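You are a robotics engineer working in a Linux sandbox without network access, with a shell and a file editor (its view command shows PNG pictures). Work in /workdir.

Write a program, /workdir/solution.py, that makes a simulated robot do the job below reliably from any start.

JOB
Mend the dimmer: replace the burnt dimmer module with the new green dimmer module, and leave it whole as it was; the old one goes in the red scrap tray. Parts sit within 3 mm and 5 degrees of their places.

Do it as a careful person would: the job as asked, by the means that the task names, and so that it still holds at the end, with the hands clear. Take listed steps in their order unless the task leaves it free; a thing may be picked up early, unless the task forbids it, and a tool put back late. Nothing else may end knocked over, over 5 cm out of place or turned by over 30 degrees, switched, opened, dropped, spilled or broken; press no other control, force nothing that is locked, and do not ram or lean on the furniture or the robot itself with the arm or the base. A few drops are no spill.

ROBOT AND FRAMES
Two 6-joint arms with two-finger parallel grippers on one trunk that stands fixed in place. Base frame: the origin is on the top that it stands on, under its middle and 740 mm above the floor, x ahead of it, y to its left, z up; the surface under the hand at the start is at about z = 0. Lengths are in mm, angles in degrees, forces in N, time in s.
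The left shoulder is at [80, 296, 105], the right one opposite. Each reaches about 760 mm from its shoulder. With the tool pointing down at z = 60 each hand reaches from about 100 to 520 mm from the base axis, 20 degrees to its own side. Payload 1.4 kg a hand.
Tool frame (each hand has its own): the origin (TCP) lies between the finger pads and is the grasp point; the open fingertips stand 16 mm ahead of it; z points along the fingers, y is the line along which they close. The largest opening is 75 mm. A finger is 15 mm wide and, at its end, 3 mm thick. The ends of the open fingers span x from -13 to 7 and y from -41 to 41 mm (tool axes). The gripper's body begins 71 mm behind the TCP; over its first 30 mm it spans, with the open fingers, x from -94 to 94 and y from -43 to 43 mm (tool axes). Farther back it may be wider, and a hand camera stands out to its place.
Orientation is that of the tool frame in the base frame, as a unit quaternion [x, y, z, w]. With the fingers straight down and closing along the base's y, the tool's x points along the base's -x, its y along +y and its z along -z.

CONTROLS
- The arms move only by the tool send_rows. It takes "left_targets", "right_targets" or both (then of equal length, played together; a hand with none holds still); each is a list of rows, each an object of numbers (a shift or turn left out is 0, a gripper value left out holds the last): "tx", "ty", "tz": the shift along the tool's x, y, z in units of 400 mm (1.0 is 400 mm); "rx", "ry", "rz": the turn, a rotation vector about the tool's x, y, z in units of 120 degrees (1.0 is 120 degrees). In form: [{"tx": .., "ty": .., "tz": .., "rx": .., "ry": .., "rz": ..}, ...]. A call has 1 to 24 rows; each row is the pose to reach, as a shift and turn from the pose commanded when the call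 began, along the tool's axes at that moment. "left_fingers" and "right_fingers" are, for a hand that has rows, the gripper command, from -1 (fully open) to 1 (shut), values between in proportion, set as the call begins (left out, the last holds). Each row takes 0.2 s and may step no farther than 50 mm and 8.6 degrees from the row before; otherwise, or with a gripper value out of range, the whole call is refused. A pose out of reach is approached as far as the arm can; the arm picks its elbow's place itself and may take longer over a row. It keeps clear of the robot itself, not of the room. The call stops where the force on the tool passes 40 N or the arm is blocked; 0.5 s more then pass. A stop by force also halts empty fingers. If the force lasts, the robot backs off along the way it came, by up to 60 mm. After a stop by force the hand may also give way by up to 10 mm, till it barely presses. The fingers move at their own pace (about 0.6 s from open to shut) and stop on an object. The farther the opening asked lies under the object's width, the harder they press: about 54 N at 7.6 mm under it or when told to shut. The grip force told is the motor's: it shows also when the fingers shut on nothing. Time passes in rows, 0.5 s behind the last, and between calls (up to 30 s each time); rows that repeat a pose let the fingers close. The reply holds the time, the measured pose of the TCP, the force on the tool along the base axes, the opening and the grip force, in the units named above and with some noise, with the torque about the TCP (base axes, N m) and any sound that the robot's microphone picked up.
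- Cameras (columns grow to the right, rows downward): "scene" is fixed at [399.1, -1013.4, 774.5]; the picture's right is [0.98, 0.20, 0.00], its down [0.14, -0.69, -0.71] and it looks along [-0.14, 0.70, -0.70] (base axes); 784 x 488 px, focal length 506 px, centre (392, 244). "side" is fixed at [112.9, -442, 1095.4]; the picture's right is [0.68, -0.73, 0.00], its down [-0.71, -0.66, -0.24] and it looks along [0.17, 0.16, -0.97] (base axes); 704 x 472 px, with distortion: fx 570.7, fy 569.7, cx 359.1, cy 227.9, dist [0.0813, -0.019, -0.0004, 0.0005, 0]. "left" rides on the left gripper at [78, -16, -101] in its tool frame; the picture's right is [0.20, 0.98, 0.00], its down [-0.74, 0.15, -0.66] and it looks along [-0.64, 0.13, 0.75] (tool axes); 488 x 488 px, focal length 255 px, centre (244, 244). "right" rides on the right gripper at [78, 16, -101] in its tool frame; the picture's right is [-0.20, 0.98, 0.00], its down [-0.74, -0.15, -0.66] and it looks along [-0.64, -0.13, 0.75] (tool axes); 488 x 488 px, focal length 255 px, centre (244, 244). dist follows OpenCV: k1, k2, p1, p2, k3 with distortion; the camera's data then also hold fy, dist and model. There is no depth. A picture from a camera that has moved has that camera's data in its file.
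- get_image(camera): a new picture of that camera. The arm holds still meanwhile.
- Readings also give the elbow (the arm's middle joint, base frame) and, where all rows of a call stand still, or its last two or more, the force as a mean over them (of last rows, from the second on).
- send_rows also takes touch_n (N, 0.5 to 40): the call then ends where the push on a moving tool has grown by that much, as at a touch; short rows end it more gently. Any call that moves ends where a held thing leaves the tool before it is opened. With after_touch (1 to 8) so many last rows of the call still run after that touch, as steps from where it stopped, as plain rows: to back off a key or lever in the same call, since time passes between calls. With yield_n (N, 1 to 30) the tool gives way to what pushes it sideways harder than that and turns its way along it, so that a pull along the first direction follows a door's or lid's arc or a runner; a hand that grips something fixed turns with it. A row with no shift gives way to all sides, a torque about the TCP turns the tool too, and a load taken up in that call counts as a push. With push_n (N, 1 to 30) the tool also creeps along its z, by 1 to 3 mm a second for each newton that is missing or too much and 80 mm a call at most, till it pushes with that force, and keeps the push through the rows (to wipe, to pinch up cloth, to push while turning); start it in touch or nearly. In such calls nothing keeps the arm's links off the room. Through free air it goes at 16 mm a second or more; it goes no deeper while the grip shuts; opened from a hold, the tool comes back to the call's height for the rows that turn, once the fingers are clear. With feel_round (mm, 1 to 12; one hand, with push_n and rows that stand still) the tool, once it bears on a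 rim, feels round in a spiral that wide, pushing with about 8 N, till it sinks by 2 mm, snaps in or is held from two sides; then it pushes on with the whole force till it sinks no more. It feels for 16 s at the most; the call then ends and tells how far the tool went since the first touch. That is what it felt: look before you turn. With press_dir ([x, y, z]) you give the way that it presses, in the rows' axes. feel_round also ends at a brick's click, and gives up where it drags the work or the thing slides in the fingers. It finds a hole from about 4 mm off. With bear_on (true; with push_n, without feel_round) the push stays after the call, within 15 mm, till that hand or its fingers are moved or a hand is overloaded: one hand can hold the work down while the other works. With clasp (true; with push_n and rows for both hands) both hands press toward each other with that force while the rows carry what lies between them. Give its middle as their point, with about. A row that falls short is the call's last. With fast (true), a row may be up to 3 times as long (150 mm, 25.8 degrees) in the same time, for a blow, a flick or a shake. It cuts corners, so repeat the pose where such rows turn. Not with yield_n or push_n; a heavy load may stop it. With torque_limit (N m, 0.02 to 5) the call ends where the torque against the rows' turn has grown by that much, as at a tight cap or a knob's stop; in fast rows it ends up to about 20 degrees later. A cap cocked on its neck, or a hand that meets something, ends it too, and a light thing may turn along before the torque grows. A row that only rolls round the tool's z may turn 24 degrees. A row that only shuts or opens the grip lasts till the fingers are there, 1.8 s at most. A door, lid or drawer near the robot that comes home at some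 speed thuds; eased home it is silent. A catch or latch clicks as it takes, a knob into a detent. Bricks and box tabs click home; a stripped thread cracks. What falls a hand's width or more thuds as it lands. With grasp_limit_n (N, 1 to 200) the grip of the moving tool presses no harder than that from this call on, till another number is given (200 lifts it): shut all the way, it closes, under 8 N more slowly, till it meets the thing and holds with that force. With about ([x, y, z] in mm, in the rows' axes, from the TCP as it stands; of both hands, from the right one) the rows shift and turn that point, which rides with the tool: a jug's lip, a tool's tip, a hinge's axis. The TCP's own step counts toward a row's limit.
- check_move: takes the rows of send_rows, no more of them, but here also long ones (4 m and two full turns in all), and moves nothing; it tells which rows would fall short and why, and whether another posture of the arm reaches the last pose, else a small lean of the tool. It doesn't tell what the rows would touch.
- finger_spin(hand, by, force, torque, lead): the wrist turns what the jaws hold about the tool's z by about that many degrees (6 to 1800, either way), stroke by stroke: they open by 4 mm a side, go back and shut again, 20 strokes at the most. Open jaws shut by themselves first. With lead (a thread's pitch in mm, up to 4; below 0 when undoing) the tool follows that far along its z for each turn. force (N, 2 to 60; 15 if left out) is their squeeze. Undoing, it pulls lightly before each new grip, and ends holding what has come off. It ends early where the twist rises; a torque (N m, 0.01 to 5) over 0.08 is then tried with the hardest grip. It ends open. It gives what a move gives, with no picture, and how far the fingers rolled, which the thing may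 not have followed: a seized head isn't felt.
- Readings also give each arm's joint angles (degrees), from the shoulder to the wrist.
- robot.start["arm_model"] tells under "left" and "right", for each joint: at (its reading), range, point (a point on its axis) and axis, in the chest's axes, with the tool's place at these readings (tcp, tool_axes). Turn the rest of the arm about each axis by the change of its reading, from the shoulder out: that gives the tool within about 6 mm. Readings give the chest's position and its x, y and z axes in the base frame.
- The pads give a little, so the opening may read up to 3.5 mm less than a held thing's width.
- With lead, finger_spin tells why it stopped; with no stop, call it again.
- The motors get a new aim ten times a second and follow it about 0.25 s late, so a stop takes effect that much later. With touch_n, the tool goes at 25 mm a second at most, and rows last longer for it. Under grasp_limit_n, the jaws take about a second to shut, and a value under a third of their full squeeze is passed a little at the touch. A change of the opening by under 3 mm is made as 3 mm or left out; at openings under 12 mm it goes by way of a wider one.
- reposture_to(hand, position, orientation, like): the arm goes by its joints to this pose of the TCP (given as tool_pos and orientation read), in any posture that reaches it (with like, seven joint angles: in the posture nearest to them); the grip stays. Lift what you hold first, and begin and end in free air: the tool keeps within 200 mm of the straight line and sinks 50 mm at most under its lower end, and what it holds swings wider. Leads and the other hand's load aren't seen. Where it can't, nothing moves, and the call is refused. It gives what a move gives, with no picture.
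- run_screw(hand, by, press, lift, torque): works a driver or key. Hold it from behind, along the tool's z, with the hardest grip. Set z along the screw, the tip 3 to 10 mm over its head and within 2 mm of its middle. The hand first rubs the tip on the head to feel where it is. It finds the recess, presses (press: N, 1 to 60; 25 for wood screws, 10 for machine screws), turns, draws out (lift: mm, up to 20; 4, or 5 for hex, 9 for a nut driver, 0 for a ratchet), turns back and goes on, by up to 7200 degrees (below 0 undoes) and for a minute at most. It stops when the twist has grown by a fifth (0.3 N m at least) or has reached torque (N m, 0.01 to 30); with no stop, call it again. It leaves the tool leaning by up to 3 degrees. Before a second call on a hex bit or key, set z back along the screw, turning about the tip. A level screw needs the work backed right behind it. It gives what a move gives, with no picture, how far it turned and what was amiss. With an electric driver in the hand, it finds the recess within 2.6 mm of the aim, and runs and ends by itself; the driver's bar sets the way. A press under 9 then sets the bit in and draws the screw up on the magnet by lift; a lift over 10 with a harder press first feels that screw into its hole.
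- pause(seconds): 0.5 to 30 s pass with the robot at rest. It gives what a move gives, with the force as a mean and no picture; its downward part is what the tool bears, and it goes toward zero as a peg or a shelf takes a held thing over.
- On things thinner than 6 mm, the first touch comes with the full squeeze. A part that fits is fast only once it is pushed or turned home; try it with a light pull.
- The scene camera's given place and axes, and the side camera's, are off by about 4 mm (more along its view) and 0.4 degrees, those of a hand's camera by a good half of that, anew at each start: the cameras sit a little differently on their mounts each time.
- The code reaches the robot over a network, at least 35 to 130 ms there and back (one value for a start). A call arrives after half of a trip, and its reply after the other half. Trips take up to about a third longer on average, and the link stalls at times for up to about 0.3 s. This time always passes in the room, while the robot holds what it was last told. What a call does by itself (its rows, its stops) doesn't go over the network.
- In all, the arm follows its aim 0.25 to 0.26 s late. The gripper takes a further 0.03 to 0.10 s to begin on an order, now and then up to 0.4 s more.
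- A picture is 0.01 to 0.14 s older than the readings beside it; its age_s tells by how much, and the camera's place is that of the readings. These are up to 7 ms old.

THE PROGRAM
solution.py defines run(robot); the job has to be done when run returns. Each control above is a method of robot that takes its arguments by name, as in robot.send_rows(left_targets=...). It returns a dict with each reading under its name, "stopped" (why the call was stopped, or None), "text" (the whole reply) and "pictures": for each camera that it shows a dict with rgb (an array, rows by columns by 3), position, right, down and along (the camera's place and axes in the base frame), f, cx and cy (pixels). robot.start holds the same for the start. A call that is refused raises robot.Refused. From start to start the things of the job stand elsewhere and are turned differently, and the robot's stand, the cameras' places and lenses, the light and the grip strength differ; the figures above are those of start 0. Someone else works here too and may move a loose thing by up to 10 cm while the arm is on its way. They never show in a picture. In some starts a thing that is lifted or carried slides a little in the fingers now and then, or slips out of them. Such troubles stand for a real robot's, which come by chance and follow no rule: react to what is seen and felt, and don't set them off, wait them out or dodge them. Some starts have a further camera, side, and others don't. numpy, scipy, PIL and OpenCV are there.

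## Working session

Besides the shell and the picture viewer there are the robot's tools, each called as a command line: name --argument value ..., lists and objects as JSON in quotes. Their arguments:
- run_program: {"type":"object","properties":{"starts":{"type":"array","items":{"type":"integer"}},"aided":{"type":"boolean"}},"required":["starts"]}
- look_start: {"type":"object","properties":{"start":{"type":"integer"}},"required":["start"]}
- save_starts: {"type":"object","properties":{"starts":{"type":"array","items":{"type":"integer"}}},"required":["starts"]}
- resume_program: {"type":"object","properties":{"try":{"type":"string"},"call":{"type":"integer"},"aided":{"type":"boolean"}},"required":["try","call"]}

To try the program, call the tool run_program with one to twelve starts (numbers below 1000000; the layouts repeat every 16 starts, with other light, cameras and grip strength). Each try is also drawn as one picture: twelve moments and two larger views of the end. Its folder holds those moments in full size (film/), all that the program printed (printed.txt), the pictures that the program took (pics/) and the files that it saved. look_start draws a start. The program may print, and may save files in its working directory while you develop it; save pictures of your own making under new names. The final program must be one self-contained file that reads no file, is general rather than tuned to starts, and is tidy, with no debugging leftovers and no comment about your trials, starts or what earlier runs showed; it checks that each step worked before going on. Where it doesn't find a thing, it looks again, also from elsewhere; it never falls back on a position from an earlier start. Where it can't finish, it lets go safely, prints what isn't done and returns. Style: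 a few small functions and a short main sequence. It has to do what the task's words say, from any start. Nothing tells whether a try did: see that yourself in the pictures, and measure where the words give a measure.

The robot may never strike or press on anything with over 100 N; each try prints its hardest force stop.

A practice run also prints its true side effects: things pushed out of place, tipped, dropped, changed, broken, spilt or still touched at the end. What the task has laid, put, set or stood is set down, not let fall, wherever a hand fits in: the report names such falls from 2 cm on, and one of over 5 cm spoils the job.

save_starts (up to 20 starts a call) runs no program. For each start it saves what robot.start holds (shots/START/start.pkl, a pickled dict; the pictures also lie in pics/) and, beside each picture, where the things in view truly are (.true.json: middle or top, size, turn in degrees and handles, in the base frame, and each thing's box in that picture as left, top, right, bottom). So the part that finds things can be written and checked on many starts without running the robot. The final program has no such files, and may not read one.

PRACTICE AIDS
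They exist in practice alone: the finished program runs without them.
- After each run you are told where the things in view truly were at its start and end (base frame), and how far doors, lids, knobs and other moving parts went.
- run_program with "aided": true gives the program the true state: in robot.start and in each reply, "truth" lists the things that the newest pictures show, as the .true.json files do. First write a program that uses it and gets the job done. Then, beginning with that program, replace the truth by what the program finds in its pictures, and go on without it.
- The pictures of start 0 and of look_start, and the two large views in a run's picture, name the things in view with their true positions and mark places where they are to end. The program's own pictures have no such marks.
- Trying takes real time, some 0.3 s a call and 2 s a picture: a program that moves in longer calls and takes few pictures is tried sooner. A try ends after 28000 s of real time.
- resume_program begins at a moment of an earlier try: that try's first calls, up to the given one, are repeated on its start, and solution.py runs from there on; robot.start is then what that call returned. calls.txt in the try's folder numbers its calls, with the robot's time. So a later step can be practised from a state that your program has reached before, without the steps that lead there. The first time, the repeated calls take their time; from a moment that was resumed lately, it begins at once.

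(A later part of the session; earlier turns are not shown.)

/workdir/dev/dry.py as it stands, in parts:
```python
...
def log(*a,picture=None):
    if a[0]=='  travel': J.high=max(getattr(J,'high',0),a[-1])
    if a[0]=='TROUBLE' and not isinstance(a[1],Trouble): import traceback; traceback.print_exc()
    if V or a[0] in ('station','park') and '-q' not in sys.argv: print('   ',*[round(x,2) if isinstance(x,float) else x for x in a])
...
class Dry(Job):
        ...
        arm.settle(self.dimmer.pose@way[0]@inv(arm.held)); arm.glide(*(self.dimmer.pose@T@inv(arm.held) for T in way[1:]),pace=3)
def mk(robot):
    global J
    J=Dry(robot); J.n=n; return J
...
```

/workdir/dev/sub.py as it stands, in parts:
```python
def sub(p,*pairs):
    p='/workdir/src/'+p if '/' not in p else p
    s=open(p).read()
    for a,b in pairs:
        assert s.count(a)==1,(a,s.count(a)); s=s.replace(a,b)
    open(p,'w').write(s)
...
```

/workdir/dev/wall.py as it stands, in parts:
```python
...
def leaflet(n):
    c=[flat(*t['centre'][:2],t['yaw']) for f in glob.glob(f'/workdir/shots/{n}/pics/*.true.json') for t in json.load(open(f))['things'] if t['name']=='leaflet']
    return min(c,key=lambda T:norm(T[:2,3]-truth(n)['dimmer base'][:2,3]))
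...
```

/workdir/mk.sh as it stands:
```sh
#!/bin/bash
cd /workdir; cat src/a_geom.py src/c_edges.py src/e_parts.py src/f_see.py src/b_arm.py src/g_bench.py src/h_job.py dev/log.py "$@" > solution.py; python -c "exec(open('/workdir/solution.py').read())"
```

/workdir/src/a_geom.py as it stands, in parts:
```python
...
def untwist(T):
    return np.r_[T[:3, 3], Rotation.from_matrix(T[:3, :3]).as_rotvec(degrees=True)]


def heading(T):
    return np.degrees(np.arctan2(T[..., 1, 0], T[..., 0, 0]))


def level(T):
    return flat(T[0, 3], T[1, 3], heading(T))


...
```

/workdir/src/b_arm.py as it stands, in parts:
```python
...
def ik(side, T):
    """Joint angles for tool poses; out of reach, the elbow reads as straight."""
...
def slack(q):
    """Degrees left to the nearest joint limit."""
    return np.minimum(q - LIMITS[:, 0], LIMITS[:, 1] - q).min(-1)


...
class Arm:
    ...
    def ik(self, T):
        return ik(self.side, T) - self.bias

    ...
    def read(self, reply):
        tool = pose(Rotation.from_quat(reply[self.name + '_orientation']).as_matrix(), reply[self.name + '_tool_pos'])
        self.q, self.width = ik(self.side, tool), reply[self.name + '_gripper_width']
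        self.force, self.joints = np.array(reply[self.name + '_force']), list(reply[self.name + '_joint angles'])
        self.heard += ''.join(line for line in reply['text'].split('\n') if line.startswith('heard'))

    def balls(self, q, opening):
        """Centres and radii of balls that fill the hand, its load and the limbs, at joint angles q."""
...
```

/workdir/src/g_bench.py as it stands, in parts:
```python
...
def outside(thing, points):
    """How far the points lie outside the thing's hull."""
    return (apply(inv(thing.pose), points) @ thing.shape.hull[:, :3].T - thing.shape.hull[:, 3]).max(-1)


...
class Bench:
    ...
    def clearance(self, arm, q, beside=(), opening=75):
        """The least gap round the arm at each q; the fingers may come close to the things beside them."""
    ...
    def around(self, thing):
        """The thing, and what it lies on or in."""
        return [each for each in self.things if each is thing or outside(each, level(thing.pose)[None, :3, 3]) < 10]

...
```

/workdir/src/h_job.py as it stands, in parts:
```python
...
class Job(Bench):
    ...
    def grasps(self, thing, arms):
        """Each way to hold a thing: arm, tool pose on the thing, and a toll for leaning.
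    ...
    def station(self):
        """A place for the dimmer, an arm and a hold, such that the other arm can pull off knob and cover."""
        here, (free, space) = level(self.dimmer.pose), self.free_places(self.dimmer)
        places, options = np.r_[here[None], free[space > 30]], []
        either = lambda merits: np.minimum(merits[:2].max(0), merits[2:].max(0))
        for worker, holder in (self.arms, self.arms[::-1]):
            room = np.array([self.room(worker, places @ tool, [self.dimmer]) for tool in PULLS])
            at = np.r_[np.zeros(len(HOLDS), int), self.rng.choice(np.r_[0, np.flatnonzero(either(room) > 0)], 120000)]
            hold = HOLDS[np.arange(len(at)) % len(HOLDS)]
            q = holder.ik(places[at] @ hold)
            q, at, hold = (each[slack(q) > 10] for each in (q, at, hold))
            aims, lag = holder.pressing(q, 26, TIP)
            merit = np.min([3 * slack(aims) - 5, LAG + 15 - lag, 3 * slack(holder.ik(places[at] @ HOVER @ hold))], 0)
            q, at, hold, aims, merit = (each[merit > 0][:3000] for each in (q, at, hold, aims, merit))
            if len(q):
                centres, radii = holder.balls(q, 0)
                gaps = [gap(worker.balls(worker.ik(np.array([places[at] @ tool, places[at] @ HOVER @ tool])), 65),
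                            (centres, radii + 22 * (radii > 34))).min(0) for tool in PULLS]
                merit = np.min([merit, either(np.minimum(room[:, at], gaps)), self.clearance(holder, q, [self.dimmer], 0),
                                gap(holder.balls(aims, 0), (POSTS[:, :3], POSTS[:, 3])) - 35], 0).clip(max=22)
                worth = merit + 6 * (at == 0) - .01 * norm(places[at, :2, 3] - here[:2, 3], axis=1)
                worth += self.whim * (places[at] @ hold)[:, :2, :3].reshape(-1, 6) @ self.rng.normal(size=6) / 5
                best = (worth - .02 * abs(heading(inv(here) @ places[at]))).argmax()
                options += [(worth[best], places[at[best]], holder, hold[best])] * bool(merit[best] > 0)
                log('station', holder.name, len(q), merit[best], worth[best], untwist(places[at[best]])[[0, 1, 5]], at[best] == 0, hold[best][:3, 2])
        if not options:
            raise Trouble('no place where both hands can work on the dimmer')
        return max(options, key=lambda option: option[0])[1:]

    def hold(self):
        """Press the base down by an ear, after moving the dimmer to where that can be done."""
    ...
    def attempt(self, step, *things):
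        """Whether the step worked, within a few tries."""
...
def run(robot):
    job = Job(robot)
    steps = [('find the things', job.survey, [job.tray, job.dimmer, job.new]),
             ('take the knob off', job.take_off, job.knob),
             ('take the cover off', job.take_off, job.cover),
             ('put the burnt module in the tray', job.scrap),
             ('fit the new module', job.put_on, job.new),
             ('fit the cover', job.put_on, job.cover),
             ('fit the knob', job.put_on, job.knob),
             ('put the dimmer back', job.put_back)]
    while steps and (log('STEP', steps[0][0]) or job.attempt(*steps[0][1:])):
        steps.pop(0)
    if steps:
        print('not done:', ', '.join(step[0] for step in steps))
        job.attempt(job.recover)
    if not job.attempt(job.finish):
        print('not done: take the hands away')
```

```bash
cd /workdir; cat > /tmp/dbg.py <<'E'
import sys
sys.argv=['x','-noside','-q']+sys.argv[1:]
src=open('/workdir/dev/dry.py').read().replace("def mk(robot):","""
def dbg(self,thing,goals,beside,detour=25,_c=Job.choose):
    if thing is self.new:
        for arm,grasp,toll in self.grasps(thing,self.arms):
            q=arm.ik(level(thing.pose)@grasp)
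            if slack(q)>-5:
                c,r=arm.balls(q,75)
                print(arm.name,toll,'slack',slack(q).round(),'clear',self.clearance(arm,q,self.around(thing)).round(),'wall',((self.wall[1]-c@self.wall[0].T).min(-1)-r).min().round(),[(t.name,(outside(t,c)-r).min().round()) for t in self.things], (c[:,2]-r)[8:26].min().round())
        print(untwist(self.leaflet.pose)); raise SystemExit
    return _c(self,thing,goals,beside,detour)
Dry.choose=dbg
def mk(robot):""")
exec(src)
E
python /tmp/dbg.py 177; python /tmp/dbg.py 185
```

```text
== layout 1 177
   place [('scrap tray', [377.0, 525.0, 61.0]), ('dimmer', [175.0, -29.0, -140.0]), ('new module', [510.0, -334.0, 81.0])]
left 0 slack -1.0 clear -15.0 wall 160.0 [('leaflet', np.float64(5.0)), ('scrap tray', np.float64(319.0)), ('dimmer', np.float64(55.0)), ('new module', np.float64(89.0)), ('knob', np.float64(31.0)), ('cover', np.float64(4.0))] 2.0
left 20 slack -1.0 clear -21.0 wall 134.0 [('leaflet', np.float64(-1.0)), ('scrap tray', np.float64(311.0)), ('dimmer', np.float64(87.0)), ('new module', np.float64(70.0)), ('knob', np.float64(24.0)), ('cover', np.float64(26.0))] 9.0
left 35 slack -1.0 clear -53.0 wall 111.0 [('leaflet', np.float64(-33.0)), ('scrap tray', np.float64(305.0)), ('dimmer', np.float64(91.0)), ('new module', np.float64(51.0)), ('knob', np.float64(8.0)), ('cover', np.float64(47.0))] 6.0
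left 75 slack -1.0 clear -40.0 wall 87.0 [('leaflet', np.float64(-20.0)), ('scrap tray', np.float64(299.0)), ('dimmer', np.float64(85.0)), ('new module', np.float64(39.0)), ('knob', np.float64(-3.0)), ('cover', np.float64(77.0))] -15.0
right 0 slack 17.0 clear -60.0 wall -60.0 [('leaflet', np.float64(129.0)), ('scrap tray', np.float64(511.0)), ('dimmer', np.float64(154.0)), ('new module', np.float64(9.0)), ('knob', np.float64(67.0)), ('cover', np.float64(141.0))] 60.0
right 0 slack 19.0 clear -93.0 wall -93.0 [('leaflet', np.float64(123.0)), ('scrap tray', np.float64(519.0)), ('dimmer', np.float64(158.0)), ('new module', np.float64(9.0)), ('knob', np.float64(97.0)), ('cover', np.float64(145.0))] 60.0
right 20 slack 19.0 clear -83.0 wall -83.0 [('leaflet', np.float64(161.0)), ('scrap tray', np.float64(544.0)), ('dimmer', np.float64(158.0)), ('new module', np.float64(9.0)), ('knob', np.float64(83.0)), ('cover', np.float64(145.0))] 60.0
right 20 slack 14.0 clear -71.0 wall -71.0 [('leaflet', np.float64(92.0)), ('scrap tray', np.float64(489.0)), ('dimmer', np.float64(155.0)), ('new module', np.float64(10.0)), ('knob', np.float64(87.0)), ('cover', np.float64(142.0))] 60.0
right 35 slack 18.0 clear -99.0 wall -99.0 [('leaflet', np.float64(183.0)), ('scrap tray', np.float64(566.0)), ('dimmer', np.float64(158.0)), ('new module', np.float64(9.0)), ('knob', np.float64(90.0)), ('cover', np.float64(143.0))] 46.0
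right 35 slack 7.0 clear -53.0 wall -53.0 [('leaflet', np.float64(77.0)), ('scrap tray', np.float64(476.0)), ('dimmer', np.float64(146.0)), ('new module', np.float64(9.0)), ('knob', np.float64(80.0)), ('cover', np.float64(133.0))] 46.0
right 75 slack 12.0 clear -112.0 wall -112.0 [('leaflet', np.float64(206.0)), ('scrap tray', np.float64(588.0)), ('dimmer', np.float64(171.0)), ('new module', np.float64(9.0)), ('knob', np.float64(97.0)), ('cover', np.float64(135.0))] 11.0
[496. 109.   0.  -0.  -0. -98.]
== layout 9 185
   place [('scrap tray', [147.0, 103.0, 60.0]), ('dimmer', [373.0, 382.0, -77.0]), ('new module', [465.0, -577.0, -135.0])]
left 0 slack -1.0 clear -6.0 wall 251.0 [('leaflet', np.float64(57.0)), ('scrap tray', np.float64(57.0)), ('new module', np.float64(298.0)), ('dimmer', np.float64(25.0)), ('knob', np.float64(76.0)), ('cover', np.float64(165.0))] -16.0
left 0 slack -1.0 clear -4.0 wall 231.0 [('leaflet', np.float64(27.0)), ('scrap tray', np.float64(58.0)), ('new module', np.float64(280.0)), ('dimmer', np.float64(48.0)), ('knob', np.float64(77.0)), ('cover', np.float64(148.0))] -14.0
left 20 slack -1.0 clear -6.0 wall 240.0 [('leaflet', np.float64(32.0)), ('scrap tray', np.float64(59.0)), ('new module', np.float64(278.0)), ('dimmer', np.float64(39.0)), ('knob', np.float64(78.0)), ('cover', np.float64(154.0))] -16.0
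left 35 slack -1.0 clear -13.0 wall 219.0 [('leaflet', np.float64(23.0)), ('scrap tray', np.float64(57.0)), ('new module', np.float64(265.0)), ('dimmer', np.float64(55.0)), ('knob', np.float64(75.0)), ('cover', np.float64(145.0))] -23.0
left 75 slack -1.0 clear -37.0 wall 198.0 [('leaflet', np.float64(24.0)), ('scrap tray', np.float64(54.0)), ('new module', np.float64(252.0)), ('dimmer', np.float64(76.0)), ('knob', np.float64(69.0)), ('cover', np.float64(136.0))] -47.0
right 0 slack 11.0 clear -53.0 wall -53.0 [('leaflet', np.float64(185.0)), ('scrap tray', np.float64(310.0)), ('new module', np.float64(10.0)), ('dimmer', np.float64(302.0)), ('knob', np.float64(539.0)), ('cover', np.float64(592.0))] 60.0
right 0 slack 4.0 clear -94.0 wall -94.0 [('leaflet', np.float64(146.0)), ('scrap tray', np.float64(285.0)), ('new module', np.float64(10.0)), ('dimmer', np.float64(287.0)), ('knob', np.float64(524.0)), ('cover', np.float64(578.0))] 60.0
right 20 slack -1.0 clear -81.0 wall -81.0 [('leaflet', np.float64(160.0)), ('scrap tray', np.float64(294.0)), ('new module', np.float64(10.0)), ('dimmer', np.float64(294.0)), ('knob', np.float64(531.0)), ('cover', np.float64(584.0))] 60.0
right 20 slack 13.0 clear -67.0 wall -67.0 [('leaflet', np.float64(177.0)), ('scrap tray', np.float64(302.0)), ('new module', np.float64(9.0)), ('dimmer', np.float64(296.0)), ('knob', np.float64(533.0)), ('cover', np.float64(586.0))] 60.0
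right 35 slack 16.0 clear -46.0 wall -46.0 [('leaflet', np.float64(195.0)), ('scrap tray', np.float64(313.0)), ('new module', np.float64(10.0)), ('dimmer', np.float64(304.0)), ('knob', np.float64(541.0)), ('cover', np.float64(594.0))] 46.0
right 75 slack 15.0 clear -31.0 wall -31.0 [('leaflet', np.float64(202.0)), ('scrap tray', np.float64(325.0)), ('new module', np.float64(9.0)), ('dimmer', np.float64(313.0)), ('knob', np.float64(550.0)), ('cover', np.float64(604.0))] 11.0
[495. -50.   0.   0.   0. -90.]
```

```bash
cd /workdir; python - <<'E'
exec(open('dev/sub.py').read())
sub('h_job.py',
("""                best = (worth - .02 * abs(heading(inv(here) @ places[at]))).argmax()
                options += [(worth[best], places[at[best]], holder, hold[best])] * bool(merit[best] > 0)
""","""                worth[merit <= -self.whim / 6] = -np.inf
                best = (worth - .02 * abs(heading(inv(here) @ places[at]))).argmax()
                if np.isfinite(worth[best]):
                    options.append((worth[best], places[at[best]], holder, hold[best]))
"""),
("""    while steps and (log('STEP', steps[0][0]) or job.attempt(*steps[0][1:])):
        steps.pop(0)
""","""    log('STEP', steps[0][0])
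    while steps and job.attempt(*steps[0][1:]):
        steps.pop(0)
        log('STEP', steps[0][0] if steps else 'finish')
"""))
E
cat > final.sh <<'E'
#!/bin/bash
cd /workdir; cat src/a_geom.py src/c_edges.py src/e_parts.py src/f_see.py src/b_arm.py src/g_bench.py src/h_job.py | grep -v '^\s*log(' > solution.py
python -c "exec(open('/workdir/solution.py').read())"; grep -n 'log(' solution.py; wc -l solution.py
E
chmod +x final.sh; ./mk.sh; python dev/dry.py -noside -q 187 203 2>&1 | cut -c1-200; ./final.sh; python -m pyflakes solution.py 2>&1 | head; awk 'length>130' solution.py | wc -l
```

```text
== layout 11 187
   HIT left [456.  56. -14.] ['survey', 'rest', 'back_off', 'run'] [282.72 320.68 128.2 ]
   place [('scrap tray', [272.0, -125.0, 32.0]), ('dimmer', [520.0, -337.0, -120.0]), ('new module', [329.0, -354.0, 95.0])]
trouble: no place where both hands can work on the dimmer
trouble: no place where both hands can work on the dimmer
   rows 1512 sim s 302.40000000000003 cpu 10.3 least arm/post/leaflet [  9.57  32.14 -14.49] high 100
== layout 11 203
   HIT left [456.  56. -14.] ['survey', 'rest', 'back_off', 'run'] [282.72 320.68 128.2 ]
   place [('scrap tray', [265.0, -111.0, -94.0]), ('dimmer', [426.0, -362.0, -123.0]), ('new module', [394.0, -183.0, -96.0])]
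trouble: no place where both hands can work on the dimmer
trouble: no place where both hands can work on the dimmer
trouble: no place where both hands can work on the dimmer
   rows 1560 sim s 312.0 cpu 10.7 least arm/post/leaflet [  2.42  41.34 -14.49] high 17
198:        r, g, b = np.log(self.smooth + 4).transpose(2, 0, 1)
1340 solution.py
python3.13: No module named pyflakes
2
```

```bash
cd /workdir; ./mk.sh
```

```text
(no output)
```

run_program --starts '[428,429,430,431,432,433,434,435,436,437,438,439]' --aided false

```text
start 428: the program ran to its end; ended at 404 s after 200 calls; force stops 0; side effects: none; picture: runs/063_start428/film.png
truly, at the start (base frame, mm): dimmer base middle [313.0, -82.0, 6.0], turned -32.0 degrees; green dimmer module middle [258.0, -452.0, 20.0], turned -61.0 degrees; dimmer cover middle [313.0, -82.0, 21.0], turned -32.0 degrees; dimmer knob middle [313.0, -82.0, 43.0], turned -32.0 degrees; red scrap tray top [344.0, 306.0, 4.0], turned -51.0 degrees; scrap tray middle [344.0, 306.0, 15.0], turned -51.0 degrees; masking tape middle [698.0, 290.0, 13.0], turned -6.0 degrees; leaflet middle [591.0, -30.0, 133.0], turned -104.0 degrees; bench bin middle [718.0, 470.0, 30.0], turned -92.0 degrees; bench bin middle [718.0, -530.0, 30.0], turned -88.0 degrees
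truly, at the end (base frame, mm): dimmer base middle [319.0, -80.0, 6.0], turned -31.0 degrees; green dimmer module middle [319.0, -80.0, 24.0], turned -31.0 degrees; dimmer cover middle [319.0, -80.0, 21.0], turned -31.0 degrees; dimmer knob middle [319.0, -80.0, 43.0], turned -31.0 degrees; burnt dimmer module middle [350.0, 299.0, 24.0], turned -49.0 degrees; red scrap tray top [344.0, 306.0, 4.0], turned -51.0 degrees; scrap tray middle [344.0, 306.0, 15.0], turned -51.0 degrees
L24 take the knob off | trouble: the holding hand is not on the base's ear
calls 200 clock 404.3

start 429: the program ran to its end; ended at 545 s after 283 calls; force stops 0; side effects: none; picture: runs/063_start429/film.png
truly, at the start (base frame, mm): dimmer base middle [365.0, 284.0, 6.0], turned 24.0 degrees; green dimmer module middle [435.0, 413.0, 20.0], turned -78.0 degrees; dimmer cover middle [365.0, 284.0, 21.0], turned 24.0 degrees; dimmer knob middle [365.0, 284.0, 43.0], turned 24.0 degrees; red scrap tray top [134.0, 113.0, 4.0], turned 71.0 degrees; scrap tray middle [134.0, 113.0, 15.0], turned 71.0 degrees; leaflet middle [66.0, 574.0, 133.0], turned 42.0 degrees
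truly, at the end (base frame, mm): dimmer base middle [291.0, 177.0, 6.0], turned -57.0 degrees; green dimmer module middle [435.0, 413.0, 20.0], turned -78.0 degrees; dimmer cover middle [303.0, 198.0, 27.0], turned -58.0 degrees; dimmer knob middle [411.0, 234.0, 9.0], turned -58.0 degrees; burnt dimmer module middle [292.0, 177.0, 24.0], turned -57.0 degrees; red scrap tray top [134.0, 113.0, 4.0], turned 71.0 degrees; leaflet middle [66.0, 574.0, 133.0], turned 42.0 degrees
L69 take the cover off | trouble: the left arm was stopped: stopped in row 6 (left hand): the held thing left the tool; the commanded pose is now the measu
L82 put the burnt module in the tray | trouble: the dimmer does not lie as expected
L93 put the burnt module in the tray | trouble: the dimmer does not lie as expected
L112 put the burnt module in the tray | trouble: the dimmer is not to be seen
L133 put the burnt module in the tray | trouble: the dimmer is not to be seen
L141 put the burnt module in the tray | trouble: the dimmer has moved
L149 put the burnt module in the tray | trouble: the dimmer has moved
L162 put the burnt module in the tray | trouble: the dimmer does not lie as expected
L172 put the burnt module in the tray | trouble: the dimmer does not lie as expected
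L192 put the burnt module in the tray | trouble: the dimmer is not to be seen
L217 put the burnt module in the tray | trouble: the dimmer is not to be seen
L242 put the burnt module in the tray | trouble: the dimmer is not to be seen
L267 put the burnt module in the tray | trouble: the dimmer is not to be seen
L269 put the burnt module in the tray | not done: put the burnt module in the tray, fit the new module, fit the cover, fit the knob, put the dimmer back
calls 283 clock 545.0

start 430: the program ran to its end; ended at 483 s after 259 calls; force stops 0; side effects: none; picture: runs/063_start430/film.png
truly, at the start (base frame, mm): dimmer base middle [220.0, 228.0, 6.0], turned -112.0 degrees; green dimmer module middle [408.0, 60.0, 20.0], turned 39.0 degrees; dimmer cover middle [220.0, 228.0, 21.0], turned -112.0 degrees; dimmer knob middle [220.0, 228.0, 43.0], turned -112.0 degrees; red scrap tray top [258.0, 492.0, 4.0], turned -80.0 degrees; leaflet middle [629.0, 170.0, 133.0], turned -78.0 degrees; scrap tray middle [258.0, 492.0, 15.0], turned -80.0 degrees; bench bin middle [718.0, -330.0, 30.0], turned -88.0 degrees; masking tape middle [698.0, 490.0, 13.0], turned -6.0 degrees
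truly, at the end (base frame, mm): dimmer base middle [218.0, 229.0, 6.0], turned -113.0 degrees; green dimmer module middle [217.0, 229.0, 24.0], turned 67.0 degrees; dimmer cover middle [218.0, 229.0, 21.0], turned -112.0 degrees; dimmer knob middle [218.0, 229.0, 43.0], turned -113.0 degrees; burnt dimmer module middle [257.0, 491.0, 24.0], turned 100.0 degrees; red scrap tray top [258.0, 492.0, 4.0], turned -80.0 degrees; scrap tray middle [258.0, 492.0, 15.0], turned -80.0 degrees
L101 fit the new module | trouble: the left arm was stopped: stopped in row 13 (left hand): the held thing left the tool; the commanded pose is now the meas
L142 fit the cover | trouble: the left arm was stopped: stopped in row 7 (left hand): the held thing left the tool; the commanded pose is now the measu
calls 259 clock 482.6

start 431: the program ran to its end; ended at 477 s after 245 calls; force stops 0; side effects: none; picture: runs/063_start431/film.png
truly, at the start (base frame, mm): dimmer base middle [396.0, -173.0, 6.0], turned 14.0 degrees; green dimmer module middle [292.0, -252.0, 20.0], turned 173.0 degrees; dimmer cover middle [396.0, -173.0, 21.0], turned 14.0 degrees; dimmer knob middle [396.0, -173.0, 43.0], turned 14.0 degrees; red scrap tray top [200.0, 18.0, 4.0], turned -83.0 degrees; masking tape middle [359.0, 345.0, 13.0], turned 39.0 degrees; bench bin middle [246.0, 486.0, 30.0], turned -47.0 degrees; scrap tray middle [200.0, 18.0, 15.0], turned -83.0 degrees; leaflet middle [576.0, 16.0, 133.0], turned -57.0 degrees; bench bin middle [69.0, 663.0, 30.0], turned -43.0 degrees
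truly, at the end (base frame, mm): dimmer base middle [395.0, -170.0, 6.0], turned 13.0 degrees; green dimmer module middle [394.0, -170.0, 24.0], turned 13.0 degrees; dimmer cover middle [395.0, -170.0, 21.0], turned 13.0 degrees; dimmer knob middle [395.0, -170.0, 43.0], turned 13.0 degrees; burnt dimmer module middle [201.0, 18.0, 24.0], turned 157.0 degrees; red scrap tray top [200.0, 18.0, 4.0], turned -83.0 degrees; bench bin middle [69.0, 663.0, 30.0], turned -43.0 degrees; bench bin middle [246.0, 486.0, 30.0], turned -47.0 degrees; masking tape middle [359.0, 345.0, 13.0], turned 39.0 degrees
calls 245 clock 477.4

start 432: the program ran to its end; ended at 517 s after 255 calls; force stops 0; side effects: none; picture: runs/063_start432/film.png
truly, at the start (base frame, mm): dimmer base middle [454.0, -552.0, 6.0], turned -72.0 degrees; green dimmer module middle [275.0, -348.0, 20.0], turned -43.0 degrees; dimmer cover middle [454.0, -552.0, 21.0], turned -72.0 degrees; dimmer knob middle [454.0, -552.0, 43.0], turned -72.0 degrees; red scrap tray top [175.0, -8.0, 4.0], turned -15.0 degrees; masking tape middle [359.0, 274.0, 13.0], turned 39.0 degrees; bench bin middle [246.0, 416.0, 30.0], turned -47.0 degrees; scrap tray middle [175.0, -8.0, 15.0], turned -15.0 degrees; leaflet middle [530.0, -25.0, 133.0], turned -60.0 degrees; bench bin middle [69.0, 593.0, 30.0], turned -43.0 degrees
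truly, at the end (base frame, mm): dimmer base middle [451.0, -550.0, 6.0], turned -73.0 degrees; green dimmer module middle [451.0, -550.0, 24.0], turned 107.0 degrees; dimmer cover middle [451.0, -550.0, 21.0], turned -73.0 degrees; dimmer knob middle [451.0, -550.0, 43.0], turned -72.0 degrees; burnt dimmer module middle [175.0, -8.0, 24.0], turned 165.0 degrees; red scrap tray top [175.0, -8.0, 4.0], turned -15.0 degrees; bench bin middle [246.0, 416.0, 30.0], turned -47.0 degrees; bench bin middle [69.0, 593.0, 30.0], turned -43.0 degrees; masking tape middle [359.0, 274.0, 13.0], turned 39.0 degrees
calls 255 clock 517.0

start 433: the program ran to its end; ended at 538 s after 273 calls; force stops 1, the hardest at 40 N; side effects: none; picture: runs/063_start433/film.png
truly, at the start (base frame, mm): dimmer base middle [224.0, 183.0, 6.0], turned -127.0 degrees; green dimmer module middle [222.0, -40.0, 20.0], turned -120.0 degrees; dimmer cover middle [224.0, 183.0, 21.0], turned -127.0 degrees; dimmer knob middle [224.0, 183.0, 43.0], turned -127.0 degrees; red scrap tray top [123.0, 561.0, 4.0], turned -80.0 degrees; leaflet middle [496.0, 109.0, 133.0], turned -98.0 degrees; bench bin middle [668.0, -280.0, 30.0], turned -88.0 degrees; masking tape middle [648.0, 540.0, 13.0], turned -6.0 degrees; scrap tray middle [123.0, 561.0, 15.0], turned -80.0 degrees
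truly, at the end (base frame, mm): dimmer base middle [224.0, 188.0, 6.0], turned -127.0 degrees; green dimmer module middle [224.0, 188.0, 24.0], turned -127.0 degrees; dimmer cover middle [224.0, 188.0, 21.0], turned -127.0 degrees; dimmer knob middle [224.0, 188.0, 43.0], turned -127.0 degrees; burnt dimmer module middle [124.0, 557.0, 24.0], turned -19.0 degrees; red scrap tray top [123.0, 561.0, 4.0], turned -80.0 degrees; scrap tray middle [123.0, 561.0, 15.0], turned -80.0 degrees
L109 fit the new module | trouble: the new module has moved
calls 273 clock 537.7

start 434: the program ran to its end; ended at 447 s after 236 calls; force stops 0; side effects: none; picture: runs/063_start434/film.png
truly, at the start (base frame, mm): dimmer base middle [284.0, 252.0, 6.0], turned -55.0 degrees; green dimmer module middle [100.0, 54.0, 20.0], turned 103.0 degrees; dimmer cover middle [284.0, 252.0, 21.0], turned -55.0 degrees; dimmer knob middle [284.0, 252.0, 43.0], turned -55.0 degrees; red scrap tray top [503.0, 394.0, 4.0], turned -135.0 degrees; scrap tray middle [503.0, 394.0, 15.0], turned -135.0 degrees; leaflet middle [550.0, -26.0, 133.0], turned -150.0 degrees; bench bin middle [274.0, -458.0, 30.0], turned -133.0 degrees
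truly, at the end (base frame, mm): dimmer base middle [284.0, 247.0, 6.0], turned -55.0 degrees; green dimmer module middle [284.0, 248.0, 24.0], turned 125.0 degrees; dimmer cover middle [284.0, 247.0, 21.0], turned -55.0 degrees; dimmer knob middle [284.0, 247.0, 43.0], turned -55.0 degrees; burnt dimmer module middle [489.0, 385.0, 24.0], turned -74.0 degrees; red scrap tray top [503.0, 394.0, 4.0], turned -135.0 degrees; bench bin middle [274.0, -458.0, 30.0], turned -133.0 degrees; scrap tray middle [503.0, 394.0, 15.0], turned -135.0 degrees; leaflet middle [550.0, -26.0, 133.0], turned -150.0 degrees
calls 236 clock 446.9

start 435: the program ran to its end; ended at 611 s after 320 calls; force stops 1, the hardest at 47 N; side effects: none; picture: runs/063_start435/film.png
truly, at the start (base frame, mm): dimmer base middle [238.0, -284.0, 6.0], turned -100.0 degrees; green dimmer module middle [374.0, -162.0, 20.0], turned -115.0 degrees; dimmer cover middle [238.0, -284.0, 21.0], turned -100.0 degrees; dimmer knob middle [238.0, -284.0, 43.0], turned -100.0 degrees; red scrap tray top [153.0, 42.0, 4.0], turned -13.0 degrees; masking tape middle [359.0, 345.0, 13.0], turned 39.0 degrees; leaflet middle [570.0, -40.0, 133.0], turned -41.0 degrees; bench bin middle [246.0, 486.0, 30.0], turned -47.0 degrees; scrap tray middle [153.0, 42.0, 15.0], turned -13.0 degrees
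truly, at the end (base frame, mm): dimmer base middle [452.0, -241.0, 6.0], turned -119.0 degrees; green dimmer module middle [452.0, -241.0, 24.0], turned -119.0 degrees; dimmer cover middle [452.0, -241.0, 21.0], turned -119.0 degrees; dimmer knob middle [300.0, -292.0, 9.0], turned 151.0 degrees; burnt dimmer module middle [156.0, 42.0, 24.0], turned 167.0 degrees; red scrap tray top [153.0, 42.0, 4.0], turned -13.0 degrees; masking tape middle [359.0, 345.0, 13.0], turned 39.0 degrees; bench bin middle [246.0, 486.0, 30.0], turned -47.0 degrees; scrap tray middle [153.0, 42.0, 15.0], turned -13.0 degrees
L100 fit the new module | trouble: the right arm was stopped: stopped in row 8 (right hand): the held thing left the tool; the commanded pose is now the mea
L160 fit the cover | trouble: the right arm was stopped: stopped in row 3 (right hand): the force on the tool passed its limit at 47 N (the readings ar
L179 fit the cover | trouble: the cover is not clearly seen in the fingers
L192 fit the cover | trouble: the cover is not clearly seen in the fingers
L227 fit the cover | trouble: the dimmer is not to be seen
L237 fit the cover | trouble: the cover is not clearly seen in the fingers
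L241 fit the cover | trouble: the cover is not clearly seen in the fingers
L257 fit the cover | trouble: the right arm was stopped: stopped in row 8 (right hand): the held thing left the tool; the commanded pose is now the mea
L269 fit the cover | trouble: the cover is not clearly seen in the fingers
L273 fit the cover | trouble: the cover is not clearly seen in the fingers
L289 fit the cover | trouble: the right arm was stopped: stopped in row 6 (right hand): the held thing left the tool; the commanded pose is now the mea
L299 fit the cover | trouble: the cover is not clearly seen in the fingers
L303 fit the cover | trouble: the cover is not clearly seen in the fingers
L305 fit the cover | not done: fit the cover, fit the knob, put the dimmer back
calls 320 clock 610.7

start 436: the program ran to its end; ended at 545 s after 283 calls; force stops 0; side effects: none; picture: runs/063_start436/film.png
truly, at the start (base frame, mm): dimmer base middle [275.0, 187.0, 6.0], turned -143.0 degrees; green dimmer module middle [247.0, 48.0, 20.0], turned -112.0 degrees; dimmer cover middle [275.0, 187.0, 21.0], turned -143.0 degrees; dimmer knob middle [275.0, 187.0, 43.0], turned -143.0 degrees; red scrap tray top [697.0, 162.0, 4.0], turned -178.0 degrees; leaflet middle [539.0, -136.0, 133.0], turned -173.0 degrees; scrap tray middle [697.0, 162.0, 15.0], turned -178.0 degrees; masking tape middle [740.0, -348.0, 13.0], turned -96.0 degrees
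truly, at the end (base frame, mm): dimmer base middle [277.0, 189.0, 6.0], turned -142.0 degrees; green dimmer module middle [277.0, 189.0, 24.0], turned -142.0 degrees; dimmer cover middle [277.0, 189.0, 21.0], turned -142.0 degrees; dimmer knob middle [277.0, 189.0, 43.0], turned -142.0 degrees; burnt dimmer module middle [689.0, 161.0, 24.0], turned 5.0 degrees; red scrap tray top [697.0, 162.0, 4.0], turned -178.0 degrees; bench bin middle [-80.0, -368.0, 30.0], turned -178.0 degrees
L24 take the knob off | trouble: the left arm was stopped: stopped in row 8 (left hand): the held thing left the tool; the commanded pose is now the measu
L125 fit the new module | trouble: the left arm was stopped: stopped in row 8 (left hand): the held thing left the tool; the commanded pose is now the measu
calls 283 clock 545.0

start 437: the program ran to its end; ended at 532 s after 261 calls; force stops 0; side effects: none; picture: runs/063_start437/film.png
truly, at the start (base frame, mm): dimmer base middle [264.0, -342.0, 6.0], turned -26.0 degrees; green dimmer module middle [351.0, -526.0, 20.0], turned -93.0 degrees; dimmer cover middle [264.0, -342.0, 21.0], turned -26.0 degrees; dimmer knob middle [264.0, -342.0, 43.0], turned -26.0 degrees; red scrap tray top [182.0, -141.0, 4.0], turned -46.0 degrees; leaflet middle [578.0, -161.0, 133.0], turned -82.0 degrees; scrap tray middle [182.0, -141.0, 15.0], turned -46.0 degrees; masking tape middle [698.0, 190.0, 13.0], turned -6.0 degrees; bench bin middle [718.0, 370.0, 30.0], turned -92.0 degrees
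truly, at the end (base frame, mm): dimmer base middle [260.0, -341.0, 6.0], turned -27.0 degrees; green dimmer module middle [260.0, -341.0, 24.0], turned 153.0 degrees; dimmer cover middle [260.0, -341.0, 21.0], turned -27.0 degrees; dimmer knob middle [260.0, -341.0, 43.0], turned -27.0 degrees; burnt dimmer module middle [180.0, -140.0, 24.0], turned 134.0 degrees; red scrap tray top [182.0, -141.0, 4.0], turned -46.0 degrees
calls 261 clock 532.0

start 438: the program ran to its end; ended at 422 s after 221 calls; force stops 0; side effects: none; picture: runs/063_start438/film.png
truly, at the start (base frame, mm): dimmer base middle [229.0, -214.0, 6.0], turned -121.0 degrees; green dimmer module middle [314.0, -373.0, 20.0], turned -150.0 degrees; dimmer cover middle [229.0, -214.0, 21.0], turned -121.0 degrees; dimmer knob middle [229.0, -214.0, 43.0], turned -121.0 degrees; red scrap tray top [344.0, 290.0, 4.0], turned -102.0 degrees; scrap tray middle [344.0, 290.0, 15.0], turned -102.0 degrees; masking tape middle [698.0, 290.0, 13.0], turned -6.0 degrees; leaflet middle [600.0, -13.0, 133.0], turned -102.0 degrees; bench bin middle [718.0, 470.0, 30.0], turned -92.0 degrees; bench bin middle [718.0, -530.0, 30.0], turned -88.0 degrees
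truly, at the end (base frame, mm): dimmer base middle [226.0, -216.0, 6.0], turned -123.0 degrees; green dimmer module middle [226.0, -216.0, 24.0], turned -123.0 degrees; dimmer cover middle [226.0, -216.0, 21.0], turned -122.0 degrees; dimmer knob middle [226.0, -216.0, 43.0], turned -123.0 degrees; burnt dimmer module middle [341.0, 282.0, 24.0], turned -102.0 degrees; red scrap tray top [344.0, 290.0, 4.0], turned -102.0 degrees; scrap tray middle [344.0, 290.0, 15.0], turned -102.0 degrees
calls 221 clock 421.7

start 439: the program ran to its end; ended at 377 s after 187 calls; force stops 0; side effects: none; picture: runs/063_start439/film.png
truly, at the start (base frame, mm): dimmer base middle [248.0, -112.0, 6.0], turned -104.0 degrees; green dimmer module middle [326.0, -431.0, 20.0], turned -6.0 degrees; dimmer cover middle [248.0, -112.0, 21.0], turned -104.0 degrees; dimmer knob middle [248.0, -112.0, 43.0], turned -104.0 degrees; red scrap tray top [267.0, 354.0, 4.0], turned -58.0 degrees; scrap tray middle [267.0, 354.0, 15.0], turned -58.0 degrees; leaflet middle [551.0, -57.0, 133.0], turned -108.0 degrees; masking tape middle [648.0, 340.0, 13.0], turned -6.0 degrees; bench bin middle [668.0, 520.0, 30.0], turned -92.0 degrees; bench bin middle [668.0, -480.0, 30.0], turned -88.0 degrees
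truly, at the end (base frame, mm): dimmer base middle [246.0, -104.0, 6.0], turned -104.0 degrees; green dimmer module middle [245.0, -104.0, 24.0], turned 76.0 degrees; dimmer cover middle [246.0, -104.0, 21.0], turned -104.0 degrees; dimmer knob middle [246.0, -104.0, 43.0], turned -104.0 degrees; burnt dimmer module middle [264.0, 353.0, 24.0], turned -58.0 degrees; red scrap tray top [267.0, 354.0, 4.0], turned -58.0 degrees; scrap tray middle [267.0, 354.0, 15.0], turned -58.0 degrees
calls 187 clock 376.9
```

```bash
cd /workdir; cat dev/show.sh dev/pv.py res.sh; sed -n 52,135p runs/063_start429/log.txt | cut -c1-190
```

```text
#!/bin/bash
# show.sh RUN FROM TO
sed -n "${2:-1},${3:-9999}p" /workdir/runs/$1/log.txt | sed 's/burnt module/old/; s/green module/new/; s/  */ /g' | cut -c1-${4:-170}
"""pv.py run n n ... : draws saved fits"""
exec(open('/workdir/dev/lib.py').read())
def load(run,n):
    d=pickle.load(open(glob.glob(f'/workdir/runs/{run}*/p{n}.pkl')[0],'rb')); p=Picture(d['data']); p.pose=d['pose']
    p.clear=np.unpackbits(d['clear'])[:p.clear.size].reshape(p.clear.shape)
    w=lambda e: e if e.shape[1]==15 else np.c_[e[:,:12],0*e[:,:2],e[:,12]]; sh=Shape(d['size'],d['colour'],d['solids'],[w(d['rim'])],[w(d['marks'])]); return p,sh,d['W']
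if __name__=='__main__':
    ims=[]
    for n in sys.argv[2:]:
        p,sh,W=load(sys.argv[1],n)
        full=np.ascontiguousarray((p.data['rgb']*(.6+.4*p.clear[...,None])).astype('u1')[...,::-1]); cv2.putText(full,n,(5,25),0,.8,(255,255,255),2)
        try: z=draw(p,sh,W,488)
        except Exception: z=0*full
        ims+=[full,z]
    sheet(ims,4)
#!/bin/bash
# res.sh RUN CALL [extra.py] : build a solution that resumes from a snapshot
cd /workdir; echo "STATE = '$(cat runs/$1/state$2.txt)'" > /tmp/state.py; shift 2; ./mk.sh /tmp/state.py "$@"
park knob 63.04 33.82 [420. 240.   0.   0.   0. -60.] 
  travel left spread 0 least 24.4 ends 35.0 high 0.0 
  lower [-1.28 -1.15  2.5 ] [-0.6  0.4  0.6] 
  lower [-1.16 -1.66  0.2 ] [2.1 0.  5.1] 
STEP take the cover off  call 65 t 138.3
choose cover [(-57, 'left'), (43, 'left'), (28, 'left'), (-12, 'left')] 
  travel left spread 0 least 24.83 ends 34.2 high 0.0 
  spot dimmer 0.99 [304.47 176.11   0.64   0.    -0.93 -59.87] [p10]
  learn left 0.7 [ 5.63  5.35  0.64  0.44 -0.77 -0.99] [-0.03 -0.19  0.   -1.14  1.32 -1.07] 
  offset 0.94 [  7.6   -1.22  51.03   0.28 160.61  -0.37] [ 0.5 -0.7  1.5] [p11]
    miss [-1.03  1.21 -1.73 -0.29 -0.61 -0.15] 
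take cover left 58.1 [ 0.86 -0.88 -0.83  0.34  0.38 -0.56] 
  pull 8 [-0.3  -0.29  0.59] [ 0.3 -2.7 -8.7] [ 0.5 -0.6 28.5]  
      !! 75 send_rows ['heard: pop'] None
  pull 16 [-0.35  0.65 15.8 ] [ 0.9  0.6 -1.9] [-1.  -0.9 28.5] heard: pop 
      !! 76 send_rows [] stopped in row 6 (left hand): the held thing left the tool; the commanded pose is now the measured one
  stop [2.8 1.  1.5] [ -0.02   8.76   5.16  -2.68 -23.14  -4.34] 
trouble: the left arm was stopped: stopped in row 6 (left hand): the held thing left the tool; the commanded pose is now the measured one
    at call 76
STEP put the burnt module in the tray  call 84 t 172.5
choose burnt module [(13, 'left'), (7, 'left'), (2, 'left'), (-14, 'left'), (-1, 'right'), (-14, 'right')] 
  travel right spread 20 least 17.95 ends 17.95 high 0.0 
  travel left spread 20 least 31.94 ends 31.94 high 0.0 
  spot dimmer 0.59 [333.59 184.34 -14.4   -0.1   -0.13 -58.52] [p12]
  travel left spread 20 least 30.96 ends 30.96 high 0.0 
  spot dimmer 0.94 [304.04 176.54  -5.57  -0.5    0.24 -59.69] [p13]
  learn left 0.8 [ 2.46  0.61 -5.57 -0.53 -0.03 -0.5 ] [-0.1  -0.45  0.   -0.93  1.54 -1.32] 
  travel left spread 20 least 33.09 ends 33.09 high 0.0 
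  offset 0.52 [   1.87    3.43   50.06   -0.58 -179.54   -0.67] [0.3 0.6 1.7] [p14]
  spot dimmer 0.6 [344.48 186.04 -23.41  -0.3   -1.07 -58.28] [p15]
trouble: the dimmer does not lie as expected
    at call 96
choose burnt module [(14, 'left'), (7, 'left'), (2, 'left'), (-12, 'left'), (-1, 'right'), (-14, 'right')] 
  travel left spread 20 least 32.0 ends 32.0 high 0.0 
  spot dimmer 0.63 [339.69 186.85 -31.17  -0.02   0.78 -57.79] [p16]
  travel left spread 20 least 32.0 ends 32.0 high 0.0 
  spot dimmer 0.93 [303.87 177.73  -2.87  -0.49   0.14 -59.51] [p17]
  learn left 0.28 [-0.02  0.14 -2.87 -0.47 -0.11  0.  ] [-0.18 -0.56  0.   -0.87  1.7  -1.39] 
  travel left spread 20 least 31.4 ends 31.4 high 0.0 
  offset 0.55 [   2.59    2.09   50.67   -0.92 -179.47   -0.13] [ 0.6 -0.9  2.4] [p18]
  spot dimmer 0.63 [342.48 186.35 -18.49   0.05   0.77 -57.32] [p19]
trouble: the dimmer does not lie as expected
    at call 108
choose burnt module [(20, 'left'), (10, 'left'), (16, 'left'), (-9, 'left'), (2, 'right'), (-10, 'right')] 
  travel left spread 20 least 32.0 ends 32.0 high 0.0 
  spot dimmer 0.58 [299.36 179.25   3.04  -3.36   1.5  -59.25] [p20]
  travel left spread 20 least 30.57 ends 30.57 high 0.0 
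  spot dimmer 0.61 [343.27 187.67  -3.61  -3.42   0.36 -58.18] [p21]
  travel left spread 20 least 30.6 ends 30.6 high 0.0 
  spot dimmer 0.59 [319.22 181.62 -34.13   0.01  -0.28 -58.52] [p22]
  travel left spread 20 least 32.24 ends 32.97 high 0.0 
  spot dimmer 0.76 [323.25 219.9  -21.83  -0.26  -0.27 -58.26] [p23]
  travel left spread 20 least 34.7 ends 34.7 high 0.0 
  spot dimmer 0.72 [334.44 199.   -12.85   0.25  -1.12 -58.41] [p24]
  travel left spread 20 least 37.69 ends 37.69 high 0.0 
  spot dimmer 0.71 [319.98 182.91 -49.56   0.79   0.19 -58.5 ] [p25]
  travel left spread 20 least 42.0 ends 42.0 high 0.0 
  spot dimmer 0.62 [301.78 182.6    3.53  -2.81  -0.21 -59.6 ] [p26]
  travel left spread 20 least 32.0 ends 32.0 high 0.0 
  spot dimmer 0.61 [353.06 158.22 -33.46   0.74   1.65 -57.45] [p27]
trouble: the dimmer is not to be seen
    at call 128
  travel left spread 20 least 31.3 ends 31.3 high 0.0 
  spot dimmer 0.93 [303.94 177.73 -10.71  -1.51  -0.27 -60.53] [p28]
choose burnt module [(44, 'left'), (23, 'left'), (6, 'left'), (-6, 'left'), (26, 'right'), (9, 'right')] 
  travel left spread 20 least 32.0 ends 32.0 high 0.0 
  spot dimmer 0.6 [339.96 187.01 -32.57  -0.39  -0.51 -58.41] [p29]
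  travel left spread 20 least 30.36 ends 30.36 high 0.0 
  spot dimmer 0.57 [304.02 177.57  -0.66   1.61  -4.25 -59.91] [p30]
  travel left spread 20 least 31.16 ends 31.16 high 0.0 
  spot dimmer 0.56 [318.22 181.77 -31.93   0.11   0.51 -58.58] [p31]
  travel left spread 20 least 30.26 ends 30.26 high 0.0 
  spot dimmer 0.76 [324.71 219.97 -20.98  -0.46  -0.59 -58.47] [p32]
  travel left spread 20 least 33.18 ends 35.29 high 0.0 
  spot dimmer 0.73 [335.05 199.48 -15.85   0.93  -1.27 -58.19] [p33]
  travel left spread 20 least 37.55 ends 37.55 high 0.0 
  spot dimmer 0.7 [319.57 184.5  -50.56   0.94   0.48 -58.43] [p34]
  travel left spread 20 least 42.08 ends 42.08 high 0.0 
  spot dimmer 0.64 [301.59 181.86   2.3   -3.33  -0.61 -59.37] [p35]
  travel left spread 20 least 32.0 ends 32.0 high 0.0 
  spot dimmer 0.7 [357.83 154.04 -40.48   0.4    1.07 -57.64] [p36]
trouble: the dimmer is not to be seen
    at call 148
  travel left spread 20 least 31.25 ends 31.25 high 0.0 
```

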